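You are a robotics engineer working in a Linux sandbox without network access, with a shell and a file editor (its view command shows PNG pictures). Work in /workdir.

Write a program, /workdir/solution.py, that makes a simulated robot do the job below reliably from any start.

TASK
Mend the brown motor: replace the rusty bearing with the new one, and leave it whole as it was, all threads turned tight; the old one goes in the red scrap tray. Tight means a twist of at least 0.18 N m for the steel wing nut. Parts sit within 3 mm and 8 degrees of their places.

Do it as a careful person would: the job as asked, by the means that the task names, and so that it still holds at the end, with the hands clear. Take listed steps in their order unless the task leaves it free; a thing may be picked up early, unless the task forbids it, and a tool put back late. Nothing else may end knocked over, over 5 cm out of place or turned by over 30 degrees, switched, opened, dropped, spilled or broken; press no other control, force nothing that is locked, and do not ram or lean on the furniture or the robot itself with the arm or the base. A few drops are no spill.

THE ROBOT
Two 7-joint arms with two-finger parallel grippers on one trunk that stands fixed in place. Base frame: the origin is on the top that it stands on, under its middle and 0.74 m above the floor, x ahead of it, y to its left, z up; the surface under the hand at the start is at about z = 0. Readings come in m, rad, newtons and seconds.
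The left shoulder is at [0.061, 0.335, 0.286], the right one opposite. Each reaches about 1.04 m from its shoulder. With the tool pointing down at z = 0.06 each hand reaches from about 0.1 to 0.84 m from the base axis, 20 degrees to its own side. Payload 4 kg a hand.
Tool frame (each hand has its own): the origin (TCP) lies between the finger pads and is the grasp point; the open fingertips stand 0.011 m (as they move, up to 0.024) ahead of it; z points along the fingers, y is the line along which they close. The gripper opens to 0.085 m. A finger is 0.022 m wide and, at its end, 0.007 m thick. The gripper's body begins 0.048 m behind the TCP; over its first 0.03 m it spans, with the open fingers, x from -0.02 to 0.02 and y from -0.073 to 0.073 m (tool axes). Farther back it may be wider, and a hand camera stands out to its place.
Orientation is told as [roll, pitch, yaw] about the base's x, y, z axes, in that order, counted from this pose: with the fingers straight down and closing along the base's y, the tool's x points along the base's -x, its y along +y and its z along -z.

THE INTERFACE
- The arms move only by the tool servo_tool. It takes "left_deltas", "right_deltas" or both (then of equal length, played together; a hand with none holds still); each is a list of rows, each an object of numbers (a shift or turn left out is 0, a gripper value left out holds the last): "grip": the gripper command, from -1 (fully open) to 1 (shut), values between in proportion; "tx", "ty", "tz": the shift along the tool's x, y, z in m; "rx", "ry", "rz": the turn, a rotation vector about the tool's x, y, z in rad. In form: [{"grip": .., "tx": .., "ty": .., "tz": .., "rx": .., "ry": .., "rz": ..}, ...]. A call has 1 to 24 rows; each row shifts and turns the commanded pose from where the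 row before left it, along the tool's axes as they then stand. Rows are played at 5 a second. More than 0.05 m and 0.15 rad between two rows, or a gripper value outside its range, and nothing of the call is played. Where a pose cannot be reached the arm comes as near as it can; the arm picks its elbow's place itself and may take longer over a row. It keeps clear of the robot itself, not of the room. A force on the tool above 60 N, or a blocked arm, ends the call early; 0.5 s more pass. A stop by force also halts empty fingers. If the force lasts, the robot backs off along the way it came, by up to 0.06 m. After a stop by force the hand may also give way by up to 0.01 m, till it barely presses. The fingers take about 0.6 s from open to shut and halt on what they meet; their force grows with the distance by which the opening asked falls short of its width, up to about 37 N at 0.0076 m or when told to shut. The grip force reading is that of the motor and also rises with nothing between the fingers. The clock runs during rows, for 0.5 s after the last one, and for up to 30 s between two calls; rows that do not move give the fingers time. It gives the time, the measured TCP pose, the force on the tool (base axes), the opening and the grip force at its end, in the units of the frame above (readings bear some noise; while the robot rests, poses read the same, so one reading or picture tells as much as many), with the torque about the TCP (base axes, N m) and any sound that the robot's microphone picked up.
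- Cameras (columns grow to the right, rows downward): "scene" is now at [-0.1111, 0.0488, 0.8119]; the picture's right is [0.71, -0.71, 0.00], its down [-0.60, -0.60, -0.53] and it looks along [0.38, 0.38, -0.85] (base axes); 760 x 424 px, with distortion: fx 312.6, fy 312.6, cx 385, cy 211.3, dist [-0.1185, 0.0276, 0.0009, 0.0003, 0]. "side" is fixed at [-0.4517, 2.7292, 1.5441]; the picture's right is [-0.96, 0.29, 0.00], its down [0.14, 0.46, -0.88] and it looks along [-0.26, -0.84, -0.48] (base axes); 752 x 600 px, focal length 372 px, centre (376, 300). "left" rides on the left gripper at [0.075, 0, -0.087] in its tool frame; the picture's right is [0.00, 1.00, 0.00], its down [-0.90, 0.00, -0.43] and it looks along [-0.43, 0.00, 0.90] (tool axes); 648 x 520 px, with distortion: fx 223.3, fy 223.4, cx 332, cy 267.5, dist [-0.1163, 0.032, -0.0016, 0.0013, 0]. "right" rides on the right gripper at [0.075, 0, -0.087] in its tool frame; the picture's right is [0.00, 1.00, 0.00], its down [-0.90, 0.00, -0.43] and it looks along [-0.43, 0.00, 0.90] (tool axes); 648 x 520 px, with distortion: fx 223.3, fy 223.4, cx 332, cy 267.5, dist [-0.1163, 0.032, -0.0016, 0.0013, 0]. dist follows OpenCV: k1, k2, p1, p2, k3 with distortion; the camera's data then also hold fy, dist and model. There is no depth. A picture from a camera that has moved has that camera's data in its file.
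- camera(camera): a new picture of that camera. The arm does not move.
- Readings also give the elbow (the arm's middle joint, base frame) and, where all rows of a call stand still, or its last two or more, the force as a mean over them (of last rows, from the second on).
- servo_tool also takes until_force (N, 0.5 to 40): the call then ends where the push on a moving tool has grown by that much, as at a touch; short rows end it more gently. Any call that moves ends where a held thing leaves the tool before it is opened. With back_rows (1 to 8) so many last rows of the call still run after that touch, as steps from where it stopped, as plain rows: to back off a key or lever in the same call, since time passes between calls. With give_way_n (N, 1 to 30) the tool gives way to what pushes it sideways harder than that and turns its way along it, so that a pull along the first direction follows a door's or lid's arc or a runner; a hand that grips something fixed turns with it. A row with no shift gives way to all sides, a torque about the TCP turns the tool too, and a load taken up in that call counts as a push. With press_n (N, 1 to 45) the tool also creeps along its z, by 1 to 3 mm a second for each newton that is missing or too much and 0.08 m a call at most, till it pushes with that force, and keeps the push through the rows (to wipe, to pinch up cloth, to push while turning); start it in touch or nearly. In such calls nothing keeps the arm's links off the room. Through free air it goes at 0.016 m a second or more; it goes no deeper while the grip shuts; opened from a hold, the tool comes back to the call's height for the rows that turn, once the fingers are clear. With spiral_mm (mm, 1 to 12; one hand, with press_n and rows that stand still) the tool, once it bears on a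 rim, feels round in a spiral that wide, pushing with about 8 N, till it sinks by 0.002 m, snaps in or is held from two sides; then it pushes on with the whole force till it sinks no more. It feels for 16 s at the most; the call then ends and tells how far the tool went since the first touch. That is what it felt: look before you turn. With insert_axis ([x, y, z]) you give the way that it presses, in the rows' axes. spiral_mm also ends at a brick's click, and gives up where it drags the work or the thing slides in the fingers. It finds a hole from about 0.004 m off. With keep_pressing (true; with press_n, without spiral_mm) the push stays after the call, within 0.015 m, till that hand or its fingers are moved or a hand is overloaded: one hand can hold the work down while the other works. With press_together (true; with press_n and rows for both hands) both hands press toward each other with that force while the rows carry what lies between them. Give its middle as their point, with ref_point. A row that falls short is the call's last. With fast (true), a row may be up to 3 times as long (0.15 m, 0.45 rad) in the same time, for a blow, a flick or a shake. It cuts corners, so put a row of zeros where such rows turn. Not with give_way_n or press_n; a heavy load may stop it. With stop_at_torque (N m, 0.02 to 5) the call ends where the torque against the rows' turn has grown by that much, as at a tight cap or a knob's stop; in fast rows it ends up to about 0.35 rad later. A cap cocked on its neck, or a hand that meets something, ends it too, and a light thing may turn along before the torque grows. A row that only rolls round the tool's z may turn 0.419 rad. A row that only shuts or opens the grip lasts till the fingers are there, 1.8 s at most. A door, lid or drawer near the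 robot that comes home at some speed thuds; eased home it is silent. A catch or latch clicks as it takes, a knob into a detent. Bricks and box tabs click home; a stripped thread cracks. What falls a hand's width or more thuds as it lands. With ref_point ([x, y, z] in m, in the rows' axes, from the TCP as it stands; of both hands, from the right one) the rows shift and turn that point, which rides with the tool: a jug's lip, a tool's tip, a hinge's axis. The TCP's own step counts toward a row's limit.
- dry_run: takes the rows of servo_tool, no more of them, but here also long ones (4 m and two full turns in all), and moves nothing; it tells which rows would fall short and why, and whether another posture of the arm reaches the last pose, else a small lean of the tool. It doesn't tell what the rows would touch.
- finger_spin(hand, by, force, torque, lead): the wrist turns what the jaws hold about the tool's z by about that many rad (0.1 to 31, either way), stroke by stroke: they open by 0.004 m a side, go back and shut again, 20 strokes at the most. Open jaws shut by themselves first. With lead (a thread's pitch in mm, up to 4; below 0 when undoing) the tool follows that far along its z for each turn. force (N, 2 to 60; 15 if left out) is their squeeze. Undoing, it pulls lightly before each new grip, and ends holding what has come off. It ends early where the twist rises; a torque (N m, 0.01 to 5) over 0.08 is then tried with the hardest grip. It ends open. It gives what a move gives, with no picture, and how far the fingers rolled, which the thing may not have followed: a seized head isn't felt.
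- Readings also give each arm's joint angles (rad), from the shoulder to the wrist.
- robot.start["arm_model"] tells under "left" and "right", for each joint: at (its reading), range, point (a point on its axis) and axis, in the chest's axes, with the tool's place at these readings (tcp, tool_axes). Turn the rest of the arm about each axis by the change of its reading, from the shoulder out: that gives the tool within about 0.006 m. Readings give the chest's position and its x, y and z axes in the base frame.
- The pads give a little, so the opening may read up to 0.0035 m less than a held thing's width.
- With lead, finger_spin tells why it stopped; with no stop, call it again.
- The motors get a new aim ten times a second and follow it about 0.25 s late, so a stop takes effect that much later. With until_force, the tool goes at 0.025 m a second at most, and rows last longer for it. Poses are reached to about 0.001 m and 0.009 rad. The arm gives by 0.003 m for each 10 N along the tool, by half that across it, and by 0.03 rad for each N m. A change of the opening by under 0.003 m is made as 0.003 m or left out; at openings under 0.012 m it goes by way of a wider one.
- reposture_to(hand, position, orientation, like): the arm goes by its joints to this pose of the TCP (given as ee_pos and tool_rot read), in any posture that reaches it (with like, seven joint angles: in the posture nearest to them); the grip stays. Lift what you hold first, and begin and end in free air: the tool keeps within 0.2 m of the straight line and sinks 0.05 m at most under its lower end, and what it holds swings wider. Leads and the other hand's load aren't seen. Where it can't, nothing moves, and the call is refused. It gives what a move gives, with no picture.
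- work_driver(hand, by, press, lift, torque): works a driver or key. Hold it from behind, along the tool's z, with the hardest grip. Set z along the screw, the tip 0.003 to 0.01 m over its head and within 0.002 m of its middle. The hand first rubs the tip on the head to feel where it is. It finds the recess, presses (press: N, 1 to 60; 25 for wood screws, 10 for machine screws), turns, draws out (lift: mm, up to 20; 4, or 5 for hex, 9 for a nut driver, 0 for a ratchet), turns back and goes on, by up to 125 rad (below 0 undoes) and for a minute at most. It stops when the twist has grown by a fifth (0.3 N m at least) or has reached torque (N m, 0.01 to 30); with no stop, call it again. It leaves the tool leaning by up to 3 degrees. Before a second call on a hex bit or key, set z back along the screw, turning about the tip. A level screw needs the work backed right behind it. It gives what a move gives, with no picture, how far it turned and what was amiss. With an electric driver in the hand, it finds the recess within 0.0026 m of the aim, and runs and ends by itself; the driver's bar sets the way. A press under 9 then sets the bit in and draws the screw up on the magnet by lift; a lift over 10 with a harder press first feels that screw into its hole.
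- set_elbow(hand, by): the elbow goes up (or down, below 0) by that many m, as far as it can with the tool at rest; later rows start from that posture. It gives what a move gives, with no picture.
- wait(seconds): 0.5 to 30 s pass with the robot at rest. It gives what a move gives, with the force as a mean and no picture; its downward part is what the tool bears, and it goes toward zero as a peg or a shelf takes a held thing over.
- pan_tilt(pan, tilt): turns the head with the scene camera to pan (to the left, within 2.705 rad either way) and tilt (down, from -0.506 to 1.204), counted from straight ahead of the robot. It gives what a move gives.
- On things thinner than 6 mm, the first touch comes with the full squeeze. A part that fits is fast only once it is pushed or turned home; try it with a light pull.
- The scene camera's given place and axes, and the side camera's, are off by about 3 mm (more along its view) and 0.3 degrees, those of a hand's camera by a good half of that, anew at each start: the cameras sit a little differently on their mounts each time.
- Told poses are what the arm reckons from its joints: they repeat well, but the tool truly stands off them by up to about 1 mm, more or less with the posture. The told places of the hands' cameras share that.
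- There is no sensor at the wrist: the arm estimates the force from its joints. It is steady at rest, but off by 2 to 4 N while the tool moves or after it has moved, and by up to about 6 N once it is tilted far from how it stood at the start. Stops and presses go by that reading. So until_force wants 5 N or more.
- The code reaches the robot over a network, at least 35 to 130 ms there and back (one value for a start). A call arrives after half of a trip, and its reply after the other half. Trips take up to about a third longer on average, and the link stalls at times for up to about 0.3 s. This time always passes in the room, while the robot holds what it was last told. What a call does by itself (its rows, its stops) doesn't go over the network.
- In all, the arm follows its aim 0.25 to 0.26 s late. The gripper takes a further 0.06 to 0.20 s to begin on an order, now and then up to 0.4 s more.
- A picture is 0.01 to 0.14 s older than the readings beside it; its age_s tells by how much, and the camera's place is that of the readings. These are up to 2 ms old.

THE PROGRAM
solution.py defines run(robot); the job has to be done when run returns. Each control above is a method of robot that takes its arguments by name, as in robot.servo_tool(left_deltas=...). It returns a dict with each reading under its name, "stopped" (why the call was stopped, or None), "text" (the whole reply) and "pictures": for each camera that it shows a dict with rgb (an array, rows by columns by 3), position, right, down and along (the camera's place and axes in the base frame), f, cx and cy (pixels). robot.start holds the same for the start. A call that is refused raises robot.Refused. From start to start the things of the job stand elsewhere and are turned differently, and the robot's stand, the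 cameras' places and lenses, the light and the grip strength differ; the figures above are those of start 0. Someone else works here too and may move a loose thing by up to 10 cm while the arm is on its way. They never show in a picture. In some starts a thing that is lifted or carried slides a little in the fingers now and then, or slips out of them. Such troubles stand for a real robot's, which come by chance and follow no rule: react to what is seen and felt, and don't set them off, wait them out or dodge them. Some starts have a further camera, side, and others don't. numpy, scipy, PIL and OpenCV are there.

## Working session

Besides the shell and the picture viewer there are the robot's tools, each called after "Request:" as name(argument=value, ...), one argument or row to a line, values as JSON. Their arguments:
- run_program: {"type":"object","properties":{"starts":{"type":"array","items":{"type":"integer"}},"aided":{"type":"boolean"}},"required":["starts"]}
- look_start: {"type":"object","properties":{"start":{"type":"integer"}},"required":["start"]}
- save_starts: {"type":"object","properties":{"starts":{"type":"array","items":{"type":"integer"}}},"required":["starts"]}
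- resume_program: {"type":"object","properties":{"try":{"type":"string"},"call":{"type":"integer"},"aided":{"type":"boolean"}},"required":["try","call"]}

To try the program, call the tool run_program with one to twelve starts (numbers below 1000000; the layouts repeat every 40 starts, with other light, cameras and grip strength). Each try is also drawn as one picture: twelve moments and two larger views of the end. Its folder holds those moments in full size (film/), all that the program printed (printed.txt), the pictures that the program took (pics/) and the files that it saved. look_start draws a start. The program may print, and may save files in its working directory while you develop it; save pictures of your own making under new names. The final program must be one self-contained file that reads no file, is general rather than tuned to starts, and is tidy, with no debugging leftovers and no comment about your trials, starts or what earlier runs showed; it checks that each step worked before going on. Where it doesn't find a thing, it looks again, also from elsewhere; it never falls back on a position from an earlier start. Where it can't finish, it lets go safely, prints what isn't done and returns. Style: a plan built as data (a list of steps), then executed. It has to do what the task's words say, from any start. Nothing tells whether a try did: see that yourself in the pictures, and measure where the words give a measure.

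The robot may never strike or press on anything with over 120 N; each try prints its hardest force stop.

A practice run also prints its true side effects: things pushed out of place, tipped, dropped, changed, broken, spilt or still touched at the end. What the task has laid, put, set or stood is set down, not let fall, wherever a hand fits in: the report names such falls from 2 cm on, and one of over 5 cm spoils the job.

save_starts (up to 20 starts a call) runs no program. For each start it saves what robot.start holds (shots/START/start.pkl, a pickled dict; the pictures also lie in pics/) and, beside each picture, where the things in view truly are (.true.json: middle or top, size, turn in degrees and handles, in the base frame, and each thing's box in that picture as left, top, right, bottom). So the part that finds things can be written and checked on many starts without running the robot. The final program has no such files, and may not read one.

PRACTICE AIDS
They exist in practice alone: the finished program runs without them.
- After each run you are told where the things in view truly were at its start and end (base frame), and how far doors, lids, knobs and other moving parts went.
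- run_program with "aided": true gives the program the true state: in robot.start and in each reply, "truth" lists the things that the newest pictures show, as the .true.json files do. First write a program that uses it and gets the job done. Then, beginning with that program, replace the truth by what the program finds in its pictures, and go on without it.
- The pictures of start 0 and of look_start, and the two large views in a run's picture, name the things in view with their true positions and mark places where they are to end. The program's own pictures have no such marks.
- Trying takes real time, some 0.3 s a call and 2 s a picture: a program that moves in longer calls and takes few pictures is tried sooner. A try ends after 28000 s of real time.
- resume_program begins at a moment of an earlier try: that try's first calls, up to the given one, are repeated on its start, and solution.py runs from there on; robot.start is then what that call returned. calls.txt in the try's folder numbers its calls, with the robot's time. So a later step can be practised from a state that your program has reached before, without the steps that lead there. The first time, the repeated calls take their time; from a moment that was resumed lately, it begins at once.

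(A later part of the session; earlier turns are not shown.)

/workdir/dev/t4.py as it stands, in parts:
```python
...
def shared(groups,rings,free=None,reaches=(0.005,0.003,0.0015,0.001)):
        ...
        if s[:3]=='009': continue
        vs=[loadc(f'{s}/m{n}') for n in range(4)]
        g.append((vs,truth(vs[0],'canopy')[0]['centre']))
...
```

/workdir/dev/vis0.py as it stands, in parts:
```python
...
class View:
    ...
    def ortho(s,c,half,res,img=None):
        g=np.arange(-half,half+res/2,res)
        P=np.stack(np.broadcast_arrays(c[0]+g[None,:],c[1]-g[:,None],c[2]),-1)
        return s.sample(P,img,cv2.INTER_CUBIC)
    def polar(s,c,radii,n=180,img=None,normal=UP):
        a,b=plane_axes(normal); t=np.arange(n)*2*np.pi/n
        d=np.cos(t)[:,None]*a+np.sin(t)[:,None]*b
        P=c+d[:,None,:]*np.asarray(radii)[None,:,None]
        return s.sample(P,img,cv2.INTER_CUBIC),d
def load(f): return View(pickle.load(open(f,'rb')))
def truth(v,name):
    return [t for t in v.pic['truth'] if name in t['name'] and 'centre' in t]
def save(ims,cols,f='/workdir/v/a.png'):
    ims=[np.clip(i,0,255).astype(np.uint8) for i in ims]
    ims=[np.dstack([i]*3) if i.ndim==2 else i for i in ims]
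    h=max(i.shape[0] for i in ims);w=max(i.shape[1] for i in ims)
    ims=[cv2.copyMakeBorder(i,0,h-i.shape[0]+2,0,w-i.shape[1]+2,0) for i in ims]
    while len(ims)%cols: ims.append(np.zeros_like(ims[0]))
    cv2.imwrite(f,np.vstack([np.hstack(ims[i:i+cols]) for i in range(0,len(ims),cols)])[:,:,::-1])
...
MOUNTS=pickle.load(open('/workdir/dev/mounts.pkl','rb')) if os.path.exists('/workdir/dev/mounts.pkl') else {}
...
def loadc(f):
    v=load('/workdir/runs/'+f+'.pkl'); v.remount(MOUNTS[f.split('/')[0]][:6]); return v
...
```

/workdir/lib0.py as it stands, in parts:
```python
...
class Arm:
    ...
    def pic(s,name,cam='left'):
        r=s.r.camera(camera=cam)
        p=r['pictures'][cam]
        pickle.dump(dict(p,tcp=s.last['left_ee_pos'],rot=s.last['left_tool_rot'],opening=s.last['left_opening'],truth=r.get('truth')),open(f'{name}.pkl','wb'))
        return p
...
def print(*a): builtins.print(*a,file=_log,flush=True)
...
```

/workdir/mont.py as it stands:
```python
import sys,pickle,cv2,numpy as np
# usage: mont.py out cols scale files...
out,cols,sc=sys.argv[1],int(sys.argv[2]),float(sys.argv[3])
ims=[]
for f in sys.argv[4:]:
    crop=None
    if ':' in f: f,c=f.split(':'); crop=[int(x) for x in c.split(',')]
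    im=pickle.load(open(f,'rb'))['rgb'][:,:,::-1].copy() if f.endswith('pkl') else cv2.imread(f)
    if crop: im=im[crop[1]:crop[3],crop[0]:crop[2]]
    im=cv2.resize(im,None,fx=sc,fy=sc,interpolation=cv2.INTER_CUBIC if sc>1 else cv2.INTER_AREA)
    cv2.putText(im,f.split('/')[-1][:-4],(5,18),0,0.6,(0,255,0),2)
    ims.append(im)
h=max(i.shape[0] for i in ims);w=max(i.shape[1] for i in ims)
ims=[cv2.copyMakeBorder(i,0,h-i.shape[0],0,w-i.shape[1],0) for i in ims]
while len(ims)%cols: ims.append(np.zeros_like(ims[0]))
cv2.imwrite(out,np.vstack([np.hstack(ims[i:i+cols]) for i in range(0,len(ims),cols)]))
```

View /workdir/v/a.png

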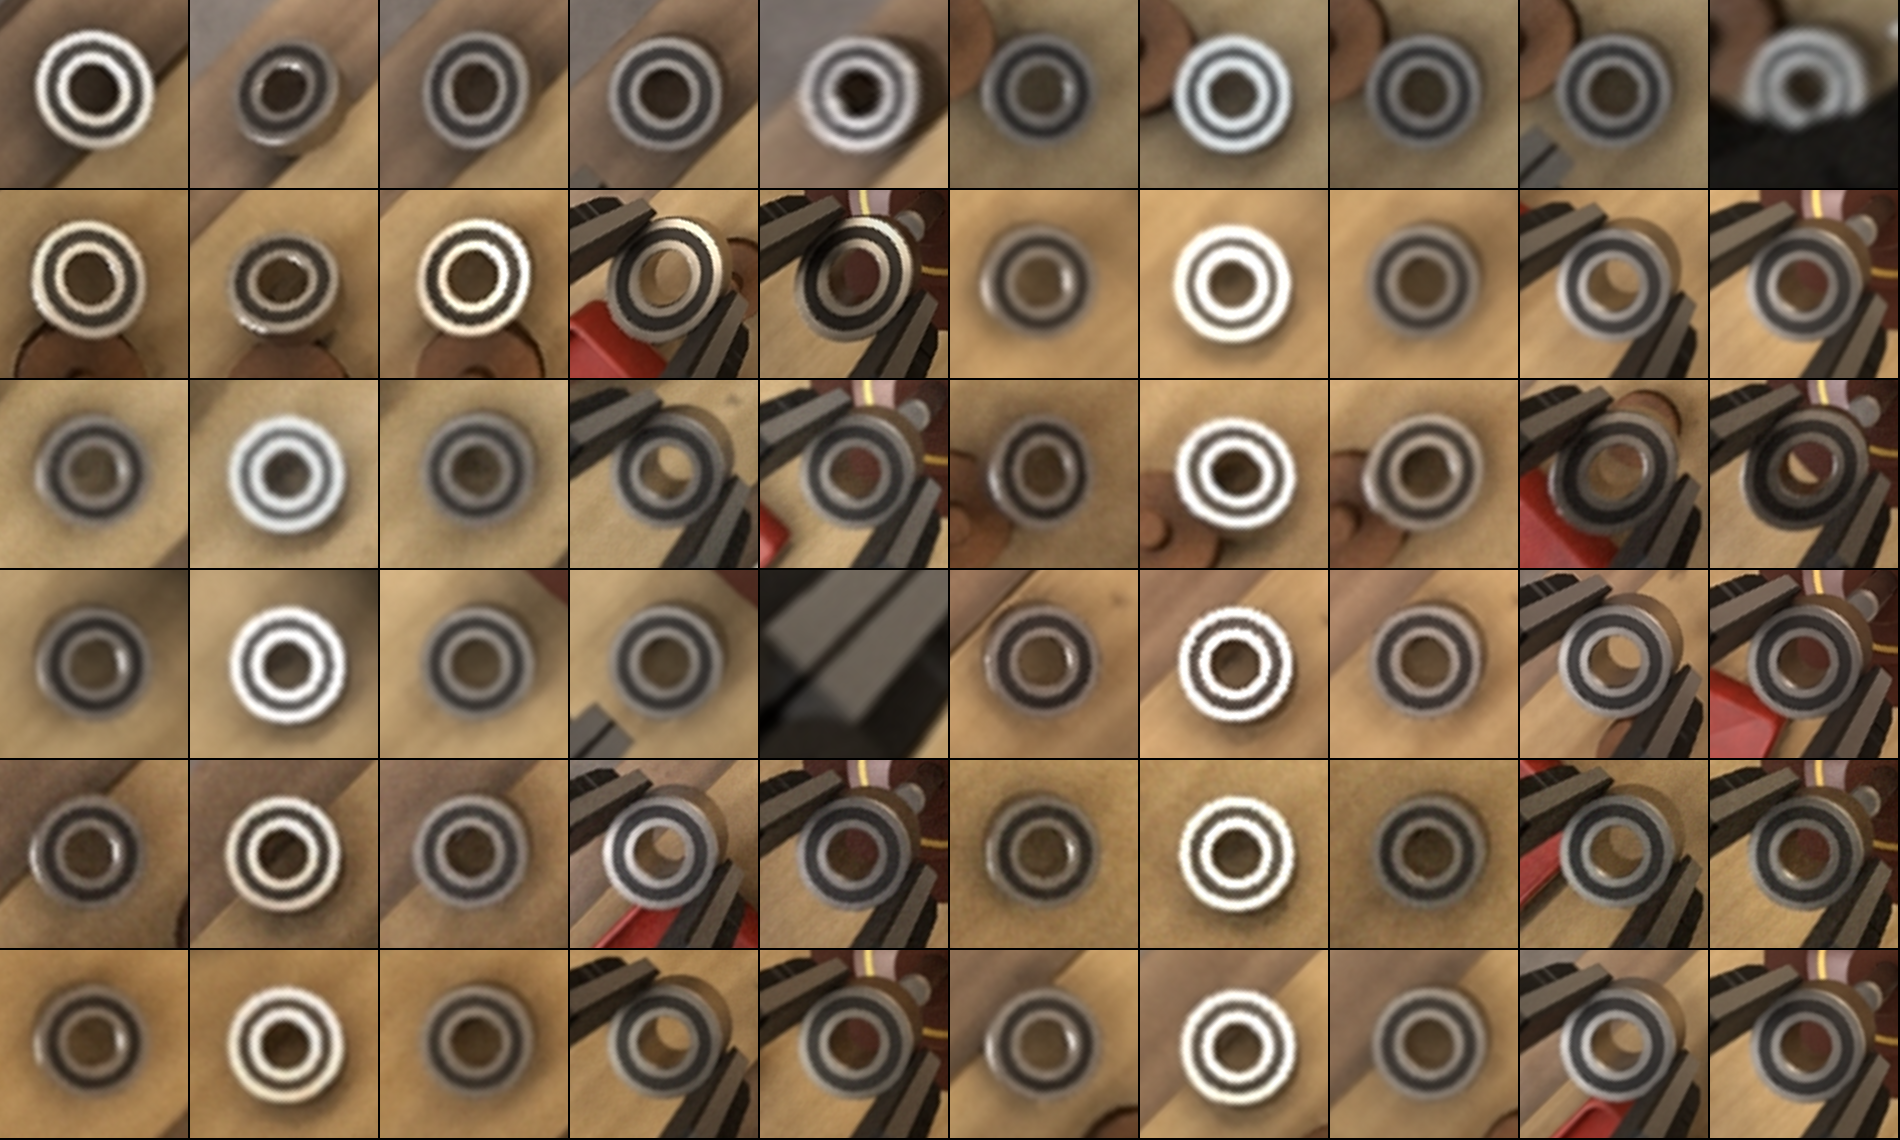

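```bash
cd /workdir; cat > dev/t5.py <<'E'
from vis0 import *
ims=[]
def sat(im):
    im=cv2.GaussianBlur(im,(0,0),2); return (im[...,0]-im[...,2])/(im[...,0]+im[...,2]+10)
def add(v,c):
    o=v.ortho(c,0.022,0.00024); ims.append(o); ims.append(255-sat(o)*600)
for s,n,k in (('010_start4','m3',75),('010_start9','m3',75),('010_start11','m3',75),('010_start7','m2',195),('010_start5','m2',195),('010_start6','m1',-45),('010_start13','m1',-45),('010_start14','m0',195),('010_start8','m1',-45),('008_start1','nut0_above',195)):
    v=loadc(f'{s}/{n}'); a=np.radians(k); add(v,np.r_[MOUNTS[s][6:]+0.0866*np.array([np.cos(a),np.sin(a)]),0.061])
for s in ('008_start0','008_start1','008_start3'):
    for n,i in (('nut0_board',0),('nut1_board',0),('nut1_board',1),('nut2_board',0),('nut2_board',1)):
        v=loadc(f'{s}/{n}')
        L=sorted([t for t in truth(v,'nut') if t['centre'][2]<0.03],key=lambda t:np.linalg.norm(np.array(t['centre'][:2])-v.pic['tcp'][:2]))
        add(v,np.r_[L[min(i,len(L)-1)]['centre'][:2],0.019])
for s,n,k in (('008_start0','cover_bare',75),('008_start1','cover_bare',75),('008_start3','cover_bare',75),('008_start1','open0',195),('008_start3','open1',-45)):
    v=loadc(f'{s}/{n}'); a=np.radians(k); add(v,np.r_[MOUNTS[s][6:]+0.0866*np.array([np.cos(a),np.sin(a)]),0.061])
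save(ims,10)
E
cd dev; time python3 t5.py
```

```text
real	0m1.021s
user	0m1.045s
sys	0m0.159s
```

View /workdir/v/a.png

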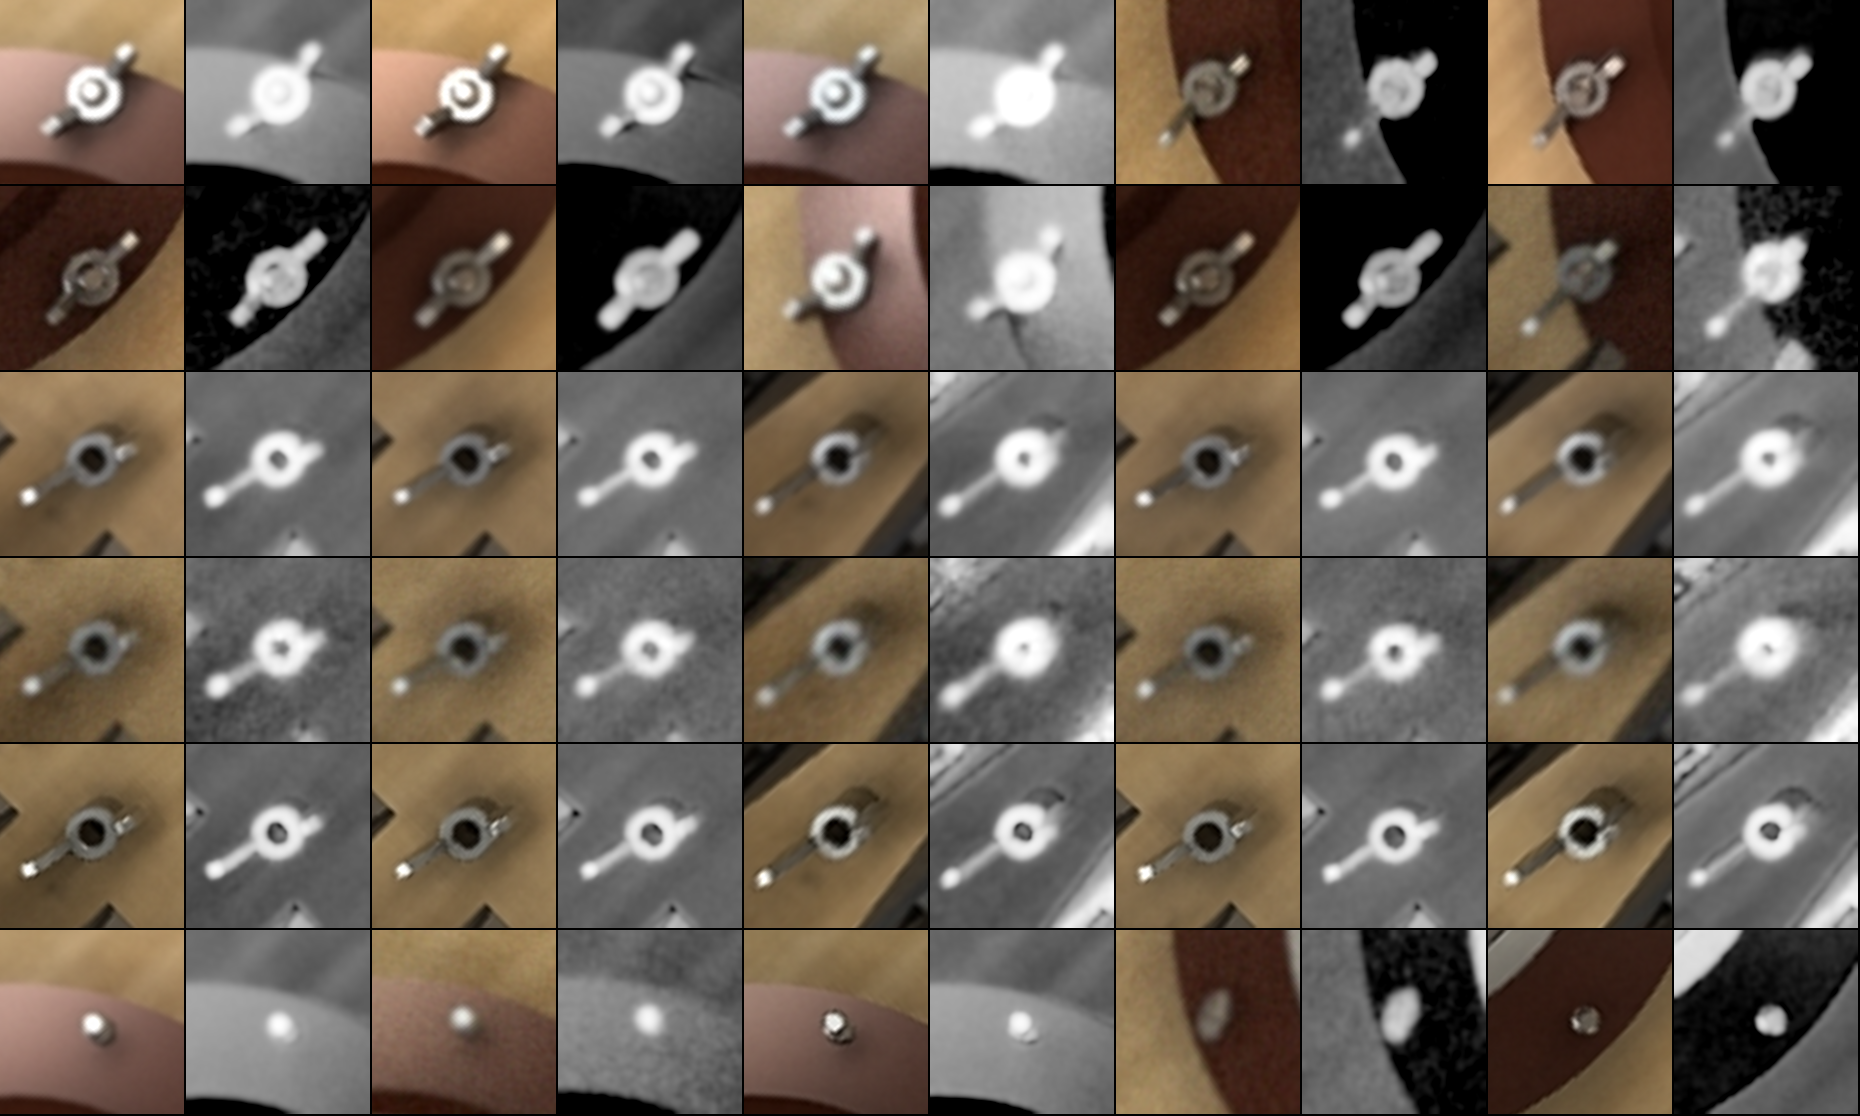

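```bash
cd /workdir; cat >> dev/vis0.py <<'E'
def steel(v):
    im=cv2.GaussianBlur(v.rgb,(0,0),0.5); return (im[...,2]-im[...,0])/(im[...,0]+im[...,2]+10)
def pol(r,a): return r*np.array([np.cos(a),np.sin(a),0])
E
cat > dev/t6.py <<'E'
from t4 import *
g=[];CC=[]
for s in MOUNTS:
    if s[:3]=='009': continue
    vs=[loadc(f'{s}/m{n}') for n in range(4)]
    for k in (195,-45,75):
        c=np.r_[MOUNTS[s][6:],0]+pol(0.0866,np.radians(k))
        g.append(([v for v in vs if np.linalg.norm((v.at-c)[:2])<0.11],c)); CC.append(c)
import t4,io,contextlib
b=io.StringIO()
with contextlib.redirect_stdout(b): shared(g,[(steel,0.0064,0.061,-1)],reaches=(0.002,0.0015,0.001))
t=b.getvalue(); print(t.split('\n')[0])
X=np.array(t.split('\n',1)[1].replace('[','').replace(']','').split(),float).reshape(-1,3,2)
for i,k in enumerate((195,-45,75)):
    e=pol(1,np.radians(k))[:2]; tt=np.array([-e[1],e[0]])
    print(k,'radial',X[:,i]@e,'\n   tang',X[:,i]@tt)
E
cd dev; time python3 t6.py
```

```text
[ 7.1  58.81] [np.float64(0.25)]
195 radial [-0.06 -0.04  0.02 -0.21 -0.15 -0.12 -0.16 -0.12 -0.23 -0.15 -0.15 -0.01 -0.06 -0.21 -0.04] 
   tang [-0.29  0.31  0.31 -0.38  0.49 -0.18 -0.16  0.16  0.08 -0.2  -0.28 -0.01  0.1  -0.08  0.19]
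-45 radial [-0.45 -0.82 -0.4  -0.25 -0.4  -0.26 -0.55 -0.3  -0.21 -0.52 -0.48 -0.36 -0.39 -0.42 -0.25] 
   tang [-0.19 -0.11 -0.17  0.01  0.4   0.02 -0.4   0.18 -0.08 -0.51 -0.54  0.21 -0.05  0.32 -0.04]
75 radial [-0.41 -0.04 -0.3  -0.4  -0.22 -0.45 -0.16 -0.44 -0.17  0.01 -0.19 -0.47 -0.33 -0.32 -0.21] 
   tang [-0.19 -0.6  -0.02 -0.4  -0.11 -0.14 -0.46  0.29 -0.01 -0.16 -0.49 -0.13 -0.17 -0.18  0.06]
real	0m13.524s
user	0m16.222s
sys	0m0.723s
```

```bash
cd /workdir; sed -n '/^def run/,$p' runs/008_start0/solution.py; sed -n '/^def run/,$p' runs/009_start1/solution.py; grep -n "" runs/009_start1/log.txt | tail -42 | cut -c1-260
```

```text
def run(robot):
    t0=time.time()
    a=Arm(robot)
    C=np.array([0.4843,0.5549,0.0])
    U=pol(1,45);V=pol(1,135)
    Y0=-2.356; Y=Ryaw(Y0)
    def yaw_to(y):
        cur=np.arctan2(-a.R[1,0],-a.R[0,0])
        if cur>0.9: cur-=2*np.pi
        return a.roll(cur-y) if abs(cur-y)>1e-6 else []
    def mv(p,yaw=None,settle=1,show=False,**kw):
        rows=a.rows(p)+(yaw_to(yaw) if yaw is not None else [])+[{}]*settle
        a.servo(rows,show=show,**kw)
    mv(C+Z(0.25),Y0)
    for i,y in enumerate([-0.785,-2.356,-3.93,-5.2]):
        mv(C+Z(0.18),y); a.pic(f'm{i}')
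    mv(C+Z(0.18),Y0)
    a.go(C+Z(0.122),step=0.03,show=False); a.grip(0.045,tag='canopy'); a.pic('canopy_held')
    a.go(C+Z(0.175),step=0.015,show=False)
    Pc=C-0.29*U-0.12*V
    a.go(Pc+Z(0.175),show=False); a.go(Pc+Z(0.042),show=False)
    a.go(Pc+Z(0.03),step=0.003,until_force=6,tag='canopy down'); a.grip(0.075,show=False); mv(Pc+Z(0.12)); a.pic('canopy_on_board')
    a.truth('canopy')
    Ns=[C+pol(0.0866,d) for d in (195,-45,75)]
    Ps=[C-0.225*U-0.145*V+0.055*i*U for i in range(3)]
    for i,(N,P) in enumerate(zip(Ns,Ps)):
        a.servo(a.rows(N+Z(0.15),grip=0.024)+a.rows(N+Z(0.11))+[{}],show=False)
        a.pic(f'nut{i}_above')
        z=0.078
        a.go(N+Z(z),step=0.015,settle=1,tag=f'nut{i}')
        for k in range(16):
            rows=[{'grip':1}]+yaw_to(-0.785)
            if k>=11:
                a.servo(rows+[{}],show=False)
                z0=a.last['left_ee_pos'][2]
                a.go(N+Z(z+0.004),settle=1,tag=f'pull{k}'); a.truth('nut',N)
                if a.last['left_ee_pos'][2]-z0>0.002: break
                rows=[]
            z+=0.0005 if k else 0.0002
            rows+=[{'grip':gv(0.024)}]+a.rows(N+Z(z+0.018))+yaw_to(-3.927)+a.rows(N+Z(z),step=0.02)
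            a.servo(rows,show=False)
        a.pic(f'nut{i}_held')
        a.go(N+Z(0.105),step=0.01,show=False); a.pic(f'nut{i}_lifted'); a.truth('nut',N)
        a.go(N+Z(0.16),show=False); mv(P+Z(0.16),Y0); a.go(P+Z(0.042),show=False)
        a.go(P+Z(0.03),step=0.003,until_force=6,tag='nut down'); a.grip(0.024,show=False); mv(P+Z(0.07)); a.pic(f'nut{i}_board'); a.truth('nut',P)
        mv(P+Z(0.15))
    a.grip(0.07,show=False)
    mv(C+Z(0.18)); a.pic('cover_bare')
    a.go(C+Z(0.1),step=0.02,tag='cover',settle=1); a.grip(0,tag='cover grip'); a.pic('cover_held')
    a.go(C+Z(0.112),step=0.002,tag='cover lift',settle=2); a.truth('cover'); a.pic('cover_lift')
    a.go(C+Z(0.195),step=0.01,tag='cover up',settle=2); a.pic('cover_up'); a.truth('cover'); a.truth('rusty'); a.truth('fan motor')
    Pv=C+0.21*U+0.03*V
    a.go(Pv+Z(0.195),step=0.03,tag='cover over'); a.go(Pv+Z(0.07),step=0.03,tag='cover low')
    a.go(Pv+Z(0.05),step=0.003,until_force=6,tag='cover down'); a.grip(0.07,show=False); mv(Pv+Z(0.15)); a.pic('cover_board'); a.truth('cover')
    mv(Pv+Z(0.18))
    for i,y in enumerate([-0.785,-3.93,-2.356]):
        mv(C+Z(0.18),y); a.pic(f'open{i}')
    a.grip(0.055,show=False)
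    a.go(C+Z(0.0915),step=0.02,settle=1,tag='bearing'); a.pic('rusty_open'); a.grip(0,tag='rusty grip'); a.pic('rusty_held')
    for j in range(8):
        a.go(C+Z(0.0915+0.002*(j+1)),step=0.002,settle=1,tag='pull'); a.truth('rusty'); a.truth('fan motor')
    a.go(C+Z(0.17),step=0.01,tag='rusty up'); a.pic('rusty_up'); a.truth('rusty')
    T=np.array([t for t in robot.start['truth'] if 'tray' in t['name'] and 'centre' in t][0]['centre']); T[2]=0
    a.go(T+Z(0.17),show=False); a.go(T+Z(0.045),show=False)
    a.go(T+Z(0.03),step=0.003,until_force=6,tag='rusty down'); a.grip(0.05,show=False); mv(T+Z(0.12)); a.pic('rusty_tray'); a.truth('rusty')
    B=np.array([t for t in robot.start['truth'] if 'new bearing' in t['name']][0]['centre']); B[2]=0
    mv(B+Z(0.12),-0.785); a.pic('new_above')
    print('real',time.time()-t0)
def run(robot):
    t0=time.time()
    a=Arm(robot)
    a.p=np.array([0.424,0.399,0.12]); a.R=Ryaw(-0.785)
    a.show('start')
    C=np.array([0.4848,0.555,0.0])
    U=pol(1,45);V=pol(1,135)
    Y0=-2.356; Y=Ryaw(Y0)
    def yaw_to(y):
        cur=np.arctan2(-a.R[1,0],-a.R[0,0])
        if cur>0.9: cur-=2*np.pi
        return a.roll(cur-y) if abs(cur-y)>1e-6 else []
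    def mv(p,yaw=None,settle=1,show=False,**kw):
        rows=a.rows(p)+(yaw_to(yaw) if yaw is not None else [])+[{}]*settle
        a.servo(rows,show=show,**kw)
    B=np.array([0.424,0.399,0])
    mv(B+Z(0.12),Y0); a.go(B+Z(0.034),step=0.02,settle=1,tag='atB'); a.grip(0,tag='grip'); a.pic('new_held0')
    mv(B+Z(0.18)); mv(C+Z(0.18)); a.pic('new_over'); a.truth('new bear'); a.truth('fan motor')
    for off in (0.0,0.0015,0.003,-0.003,0.0):
        P=C+U*off
        mv(P+Z(0.165)); a.go(P+Z(0.14),step=0.003,until_force=8,tag=f'bearing off {off}'); a.truth('new bear')
        if a.last['stopped']:
            a.servo([{}]*6,press_n=8,spiral_mm=5,tag='spiral'); a.truth('new bear')
            a.p=a.pose()[0]
        mv(a.p*[1,1,0]+Z(0.165))
    a.go(C+Z(0.1),step=0.005,until_force=10,tag='down'); a.go(C+Z(0.085),step=0.002,until_force=15,tag='seat'); a.truth('new bear')
    a.grip(0.055,show=False); mv(C+Z(0.18)); a.pic('new_seated'); a.truth('new bear'); a.truth('fan motor')
    Pv=np.array([0.612,0.726,0])
    a.grip(0.07,show=False); mv(Pv+Z(0.18)); a.pic('cover_above'); a.go(Pv+Z(0.061),step=0.02,settle=1,tag='at cover'); a.grip(0,tag='grip'); a.pic('cover_regrip')
    a.go(Pv+Z(0.195),step=0.02,show=False); mv(C+Z(0.195)); a.truth('cover'); a.pic('cover_over')
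    for off in (0.002,0.004,0.0):
        P=C+U*off
        mv(P+Z(0.195)); a.go(P+Z(0.12),step=0.005,until_force=8,tag=f'cover off {off}'); a.truth('cover')
        if a.last['stopped']:
            a.servo([{}]*6,press_n=8,spiral_mm=5,tag='spiral'); a.truth('cover'); a.p=a.pose()[0]
        mv(a.p*[1,1,0]+Z(0.195))
    a.go(C+Z(0.125),step=0.005,until_force=8,tag='cover in')
    for dy in (3,2,1,-1,-2,-3,0):
        mv(C+Z(0.122),Y0+np.radians(dy)); a.pic(f'cover_near{dy}'); a.go(C+Z(0.094),step=0.002,until_force=8,tag=f'cover yaw {dy}'); a.truth('cover'); a.truth('fan motor')
        if dy: mv(C+Z(0.122))
    a.grip(0.07,show=False); mv(C+Z(0.18)); a.pic('cover_seated'); a.truth('cover')
    P=np.array([0.467,0.332,0]); N=C+pol(0.0866,195)
    a.grip(0.024,show=False); mv(P+Z(0.18)); a.go(P+Z(0.036),step=0.03,settle=1,show=False); a.grip(0,tag='nut grip'); a.truth('nut',P); a.pic('nut_regrip')
    mv(P+Z(0.16)); mv(N+Z(0.16)); mv(N+Z(0.105)); a.truth('nut',N); a.pic('nut_over')
    for off in (0,0.001,0.002,0.003,-0.001,-0.002,-0.003,0):
        Q=N+U*off
        mv(Q+Z(0.1)); a.go(Q+Z(0.078),step=0.002,until_force=6,tag=f'nut off {off}'); a.truth('nut',N)
        if a.last['left_ee_pos'][2]>0.086:
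            a.servo([{}]*6,press_n=6,spiral_mm=4,tag='spiral'); a.truth('nut',N); a.p=a.pose()[0]
        mv(a.p*[1,1,0]+Z(0.1))
    print('real',time.time()-t0)
53:        ceiling fan motor [0.485, 0.555, 0.071] -135.0 0 [0.012, 0.13]
54:cover yaw -3 t 513.0 p [0.4852, 0.5553, 0.1205] e [0.4, 0.3, 26.5] r [0.0, 0.023, -2.368] F [-0.6, 0.4, -1.1] M [0.02, 0.0, -0.12] o 0.0448 31.3 j7 -0.264 stopped in row 4 (left hand): the force on the tool changed by as much as was asked; the commanded pos
55:        motor top cover [0.485, 0.555, 0.089] -139.0 0 [0.065, 0.113]
56:        ceiling fan motor [0.485, 0.555, 0.071] -135.0 0 [0.012, 0.13]
57:cover yaw 0 t 516.6 p [0.4851, 0.5554, 0.1196] e [0.3, 0.4, 25.6] r [0.0, 0.023, -2.318] F [0.8, -2.8, -1.0] M [0.62, -0.19, 0.06] o 0.0448 31.6 j7 -0.305 stopped in row 4 (left hand): the force on the tool changed by as much as was asked; the commanded pos
58:        motor top cover [0.485, 0.555, 0.088] -136.0 0 [0.064, 0.112]
59:        ceiling fan motor [0.485, 0.555, 0.071] -135.0 0 [0.012, 0.13]
60:        motor top cover [0.485, 0.556, 0.072] -134.0 0 [0.048, 0.096]
61:nut grip t 525.1 p [0.4762, 0.3327, 0.0333] e [9.2, 0.7, -2.7] r [0.0, 0.023, -2.318] F [0.4, -0.8, 3.1] M [0.16, -0.02, -0.1] o 0.0124 31.5 j7 -0.819  
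62:        steel wing nut [0.471, 0.328, 0.018] -153.0 2 [0.009, 0.028]
63:        steel wing nut [0.397, 0.525, 0.088] -153.0 1 [0.079, 0.097]
64:nut off 0 t 532.9 p [0.4024, 0.53, 0.0884] e [1.2, -2.6, 10.4] r [-0.004, 0.021, -2.319] F [0.3, -0.8, 2.1] M [0.23, -0.05, -0.02] o 0.0124 31.8 j7 -0.25 stopped in row 8 (left hand): the force on the tool changed by as much as was asked; the commanded pose
65:        steel wing nut [0.397, 0.525, 0.073] -153.0 1 [0.064, 0.083]
66:spiral t 536.9 p [0.4017, 0.5293, 0.0752] e [0.5, -3.3, -13.2] r [-0.003, 0.025, -2.32] F [-0.7, -0.2, 2.0] M [0.01, -0.17, -0.07] o 0.0124 31.4 j7 -0.246 stopped in row 6 (left hand): it sank and bears again, or is held from two sides; the commanded pose i
67:        steel wing nut [0.397, 0.525, 0.06] -153.0 1 [0.051, 0.069]
68:nut off 0.001 t 541.1 p [0.4013, 0.5325, 0.089] e [-0.6, -0.8, 11.0] r [-0.003, 0.023, -2.32] F [-0.5, -1.8, 1.7] M [0.52, -0.18, -0.04] o 0.0124 31.5 j7 -0.241 stopped in row 9 (left hand): the force on the tool changed by as much as was asked; the command
69:        steel wing nut [0.397, 0.528, 0.074] -153.0 1 [0.065, 0.083]
70:spiral t 548.2 p [0.4015, 0.5282, 0.0752] e [-0.4, -5.1, -13.8] r [-0.002, 0.023, -2.32] F [-0.3, -1.9, 2.7] M [0.36, -0.14, -0.04] o 0.0124 31.2 j7 -0.243 stopped in row 6 (left hand): it sank and bears again, or is held from two sides; the commanded pose 
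71:        steel wing nut [0.397, 0.523, 0.06] -153.0 1 [0.051, 0.069]
72:nut off 0.002 t 552.4 p [0.4022, 0.5336, 0.0889] e [-0.4, -0.4, 10.9] r [-0.002, 0.023, -2.32] F [-0.3, -0.5, 1.8] M [0.18, -0.09, 0.07] o 0.0124 31.8 j7 -0.234 stopped in row 8 (left hand): the force on the tool changed by as much as was asked; the command
73:        steel wing nut [0.397, 0.529, 0.074] -153.0 1 [0.065, 0.083]
74:spiral t 559.0 p [0.406, 0.5369, 0.081] e [3.4, 2.9, -7.9] r [-0.003, 0.023, -2.318] F [-0.2, -0.3, 2.2] M [0.38, -0.29, -0.09] o 0.0124 31.8 j7 -0.229 stopped in row 6 (left hand): it sank and bears again, or is held from two sides; the commanded pose is n
75:        steel wing nut [0.401, 0.532, 0.066] -152.0 0 [0.057, 0.075]
76:nut off 0.003 t 563.2 p [0.403, 0.534, 0.0885] e [-0.3, -0.7, 10.5] r [-0.002, 0.023, -2.32] F [-0.7, -0.9, 1.8] M [0.15, -0.24, 0.01] o 0.0124 31.8 j7 -0.23 stopped in row 8 (left hand): the force on the tool changed by as much as was asked; the commanded 
77:        steel wing nut [0.399, 0.53, 0.073] -152.0 4 [0.063, 0.083]
78:spiral t 566.3 p [0.4022, 0.535, 0.0815] e [-1.1, 0.3, -7.0] r [-0.002, 0.023, -2.318] F [-0.8, -0.7, 1.8] M [0.12, -0.34, 0.09] o 0.0124 31.7 j7 -0.225 stopped in row 6 (left hand): it sank and bears again, or is held from two sides; the commanded pose is 
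79:        steel wing nut [0.398, 0.53, 0.066] -152.0 0 [0.057, 0.075]
80:nut off -0.001 t 570.4 p [0.4001, 0.5312, 0.0898] e [-0.3, -0.7, 11.8] r [-0.002, 0.023, -2.318] F [0.6, -0.1, 2.0] M [0.18, -0.07, -0.02] o 0.0124 32.0 j7 -0.23 stopped in row 8 (left hand): the force on the tool changed by as much as was asked; the comman
81:        steel wing nut [0.396, 0.527, 0.074] -151.0 4 [0.064, 0.084]
82:spiral t 580.1 p [0.4021, 0.5338, 0.0817] e [1.7, 1.9, -8.1] r [-0.004, 0.03, -2.34] F [1.6, -0.3, 2.3] M [0.23, -0.01, -0.05] o 0.0124 32.0 j7 -0.209 stopped in row 6 (left hand): it sank and bears again, or is held from two sides; the commanded pose is no
83:        steel wing nut [0.398, 0.53, 0.066] -153.0 0 [0.057, 0.075]
84:nut off -0.002 t 584.3 p [0.4, 0.5308, 0.0905] e [0.3, -0.4, 12.5] r [-0.004, 0.028, -2.342] F [-0.5, -0.6, 2.2] M [0.3, 0.03, -0.15] o 0.0124 32.4 j7 -0.213 stopped in row 8 (left hand): the force on the tool changed by as much as was asked; the commanded 
85:        steel wing nut [0.396, 0.527, 0.074] -153.0 3 [0.065, 0.084]
86:spiral t 590.1 p [0.4023, 0.5335, 0.0821] e [2.6, 2.3, -8.4] r [-0.002, 0.026, -2.341] F [-0.8, -0.5, 2.9] M [0.21, -0.26, -0.16] o 0.0124 31.7 j7 -0.206 stopped in row 6 (left hand): it sank and bears again, or is held from two sides; the commanded pose is
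87:        steel wing nut [0.398, 0.529, 0.066] -153.0 0 [0.057, 0.075]
88:nut off -0.003 t 594.2 p [0.3989, 0.5303, 0.0909] e [-0.1, -0.2, 12.9] r [-0.002, 0.028, -2.342] F [-0.5, -2.2, 2.0] M [0.23, 0.04, -0.28] o 0.0124 32.0 j7 -0.209 stopped in row 8 (left hand): the force on the tool changed by as much as was asked; the comma
89:        steel wing nut [0.395, 0.526, 0.074] -153.0 4 [0.064, 0.084]
90:spiral t 602.5 p [0.4019, 0.5326, 0.0823] e [2.9, 2.1, -8.6] r [-0.002, 0.032, -2.354] F [-0.6, -0.6, 2.0] M [0.11, -0.14, 0.09] o 0.0124 32.0 j7 -0.195 stopped in row 6 (left hand): it sank and bears again, or is held from two sides; the commanded pose is 
91:        steel wing nut [0.398, 0.529, 0.066] -154.0 0 [0.057, 0.075]
92:nut off 0 t 607.5 p [0.4016, 0.5325, 0.0825] e [0.4, -0.1, 4.5] r [-0.002, 0.032, -2.354] F [-0.1, -0.4, 1.7] M [0.09, -0.03, -0.23] o 0.0124 31.6 j7 -0.194 stopped in row 12 (left hand): the force on the tool changed by as much as was asked; the commanded 
93:        steel wing nut [0.398, 0.529, 0.066] -154.0 0 [0.057, 0.075]
94:real 504.2575755119324
```

```bash
cd /workdir; cat > dev/t7.py <<'E'
from vis0 import *
import json
def start(n):
    s=pickle.load(open(f'/workdir/shots/{n}/start.pkl','rb'))
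    v=View(s['pictures']['left'])
    d=json.load(open(f'/workdir/shots/{n}/pics/000_left.true.json'))
    v.pic=dict(v.pic,truth=d if isinstance(d,list) else d.get('things',d))
    return v
if __name__=='__main__':
  ims=[]
  for n in (0,1,5,8,11,16,23,30):
    v=start(n); c=np.r_[truth(v,'fan motor')[0]['centre'][:2],0.009]
    o=v.ortho(c,0.42,0.0027); o=cv2.GaussianBlur(o,(0,0),1)
    ring,_=v.polar(c,np.linspace(0.115,0.15,8),60)
    ref=np.median(ring.reshape(-1,3),0)
    L=np.log((np.maximum(o,0)+4)/(ref+4))
    ims+=[o,128+(L[...,0]-L[...,1])*600,128+(L[...,1]-L[...,2])*500]
  save(ims,6)
E
cd dev; python3 t7.py
```

```text
(no output)
```

View /workdir/v/a.png

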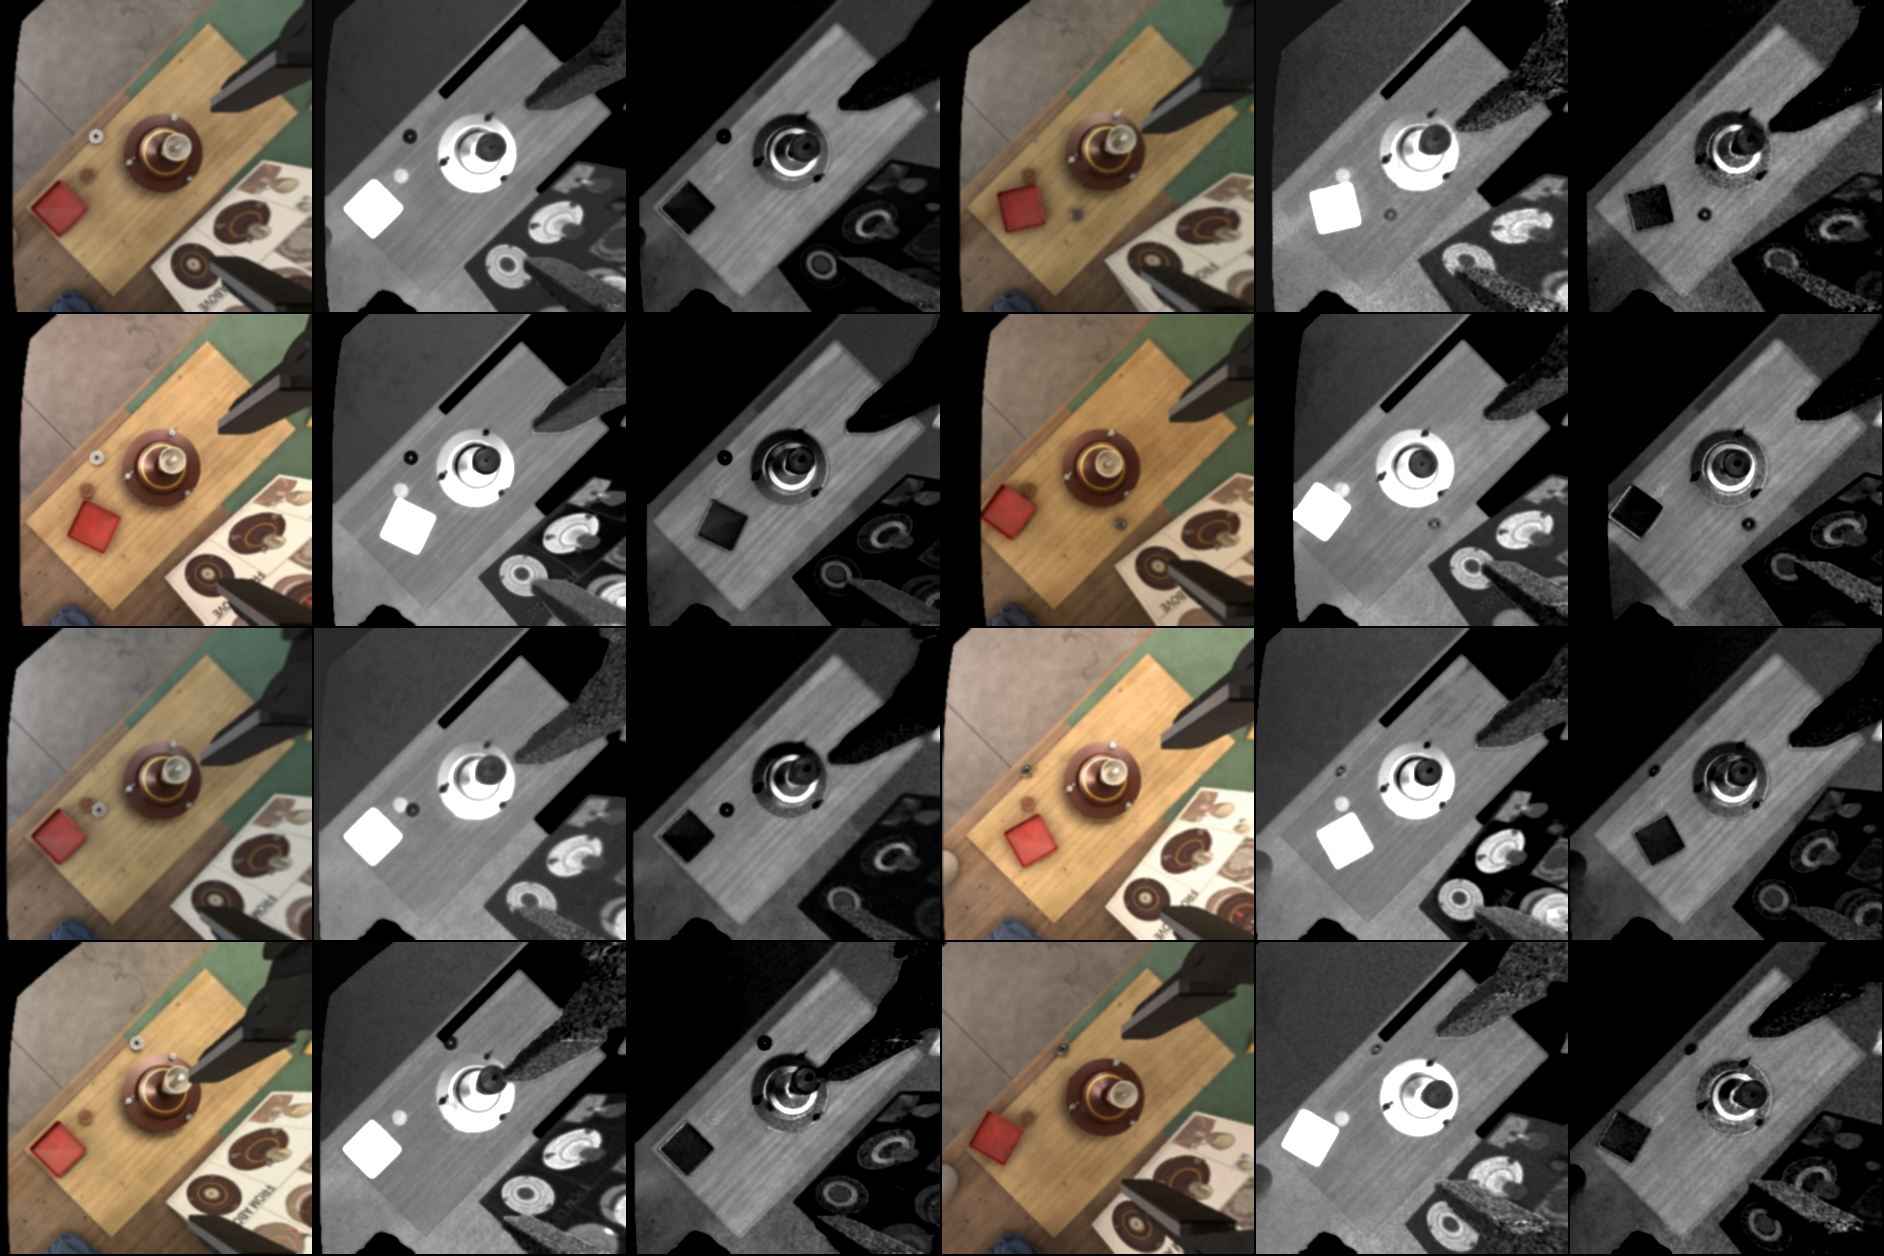

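```bash
cd /workdir; cat > dev/t8.py <<'E'
from vis0 import *
ims=[]
def add(v,c,h=0.07):
    o=v.ortho(c,h,h/105); L=np.log(np.maximum(cv2.GaussianBlur(o,(0,0),1),0)+8)
    ims.extend([o,(L[...,0]-L[...,1])*220,(L[...,1]-L[...,2])*350+30])
for s in ('008_start0','008_start1','008_start3'):
    v=loadc(s+'/open2'); add(v,np.r_[MOUNTS[s][6:],0.079])
    v=loadc(s+'/rusty_tray'); t=truth(v,'rusty')[0]; add(v,np.array(t['centre'])+[0.02,0.02,0.005])
    v=loadc(s+'/rusty_up'); t=truth(v,'rusty')[0]; add(v,np.array(t['centre'])+[0,0,0.005],0.04)
    v=loadc(s+'/canopy_on_board'); t=truth(v,'canopy')[0]; add(v,np.array(t['centre'])+[0,0,0.012],0.05)
    v=loadc(s+'/cover_up'); t=truth(v,'cover')[0]; add(v,np.array(t['centre'])+[0,0,-0.0225],0.105)
    v=loadc(s+'/nut0_lifted'); t=max(truth(v,'nut'),key=lambda t:t['centre'][2]); add(v,np.array(t['centre'])+[0,0,0.001],0.025)
save(ims,9)
E
cd dev; python3 t8.py; cd ..; python3 mont.py v/b.png 2 1 runs/004_start0/leaf*.pkl shots/0/pics/000_side.png; ls runs/004_start0/*.pkl
```

```text
runs/004_start0/leaf0.pkl
runs/004_start0/leaf1.pkl
runs/004_start0/leaf2.pkl
runs/004_start0/leaf3.pkl
runs/004_start0/stand.pkl
runs/004_start0/top.pkl
runs/004_start0/top2.pkl
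runs/004_start0/top3.pkl
runs/004_start0/top4.pkl
runs/004_start0/top5.pkl
```

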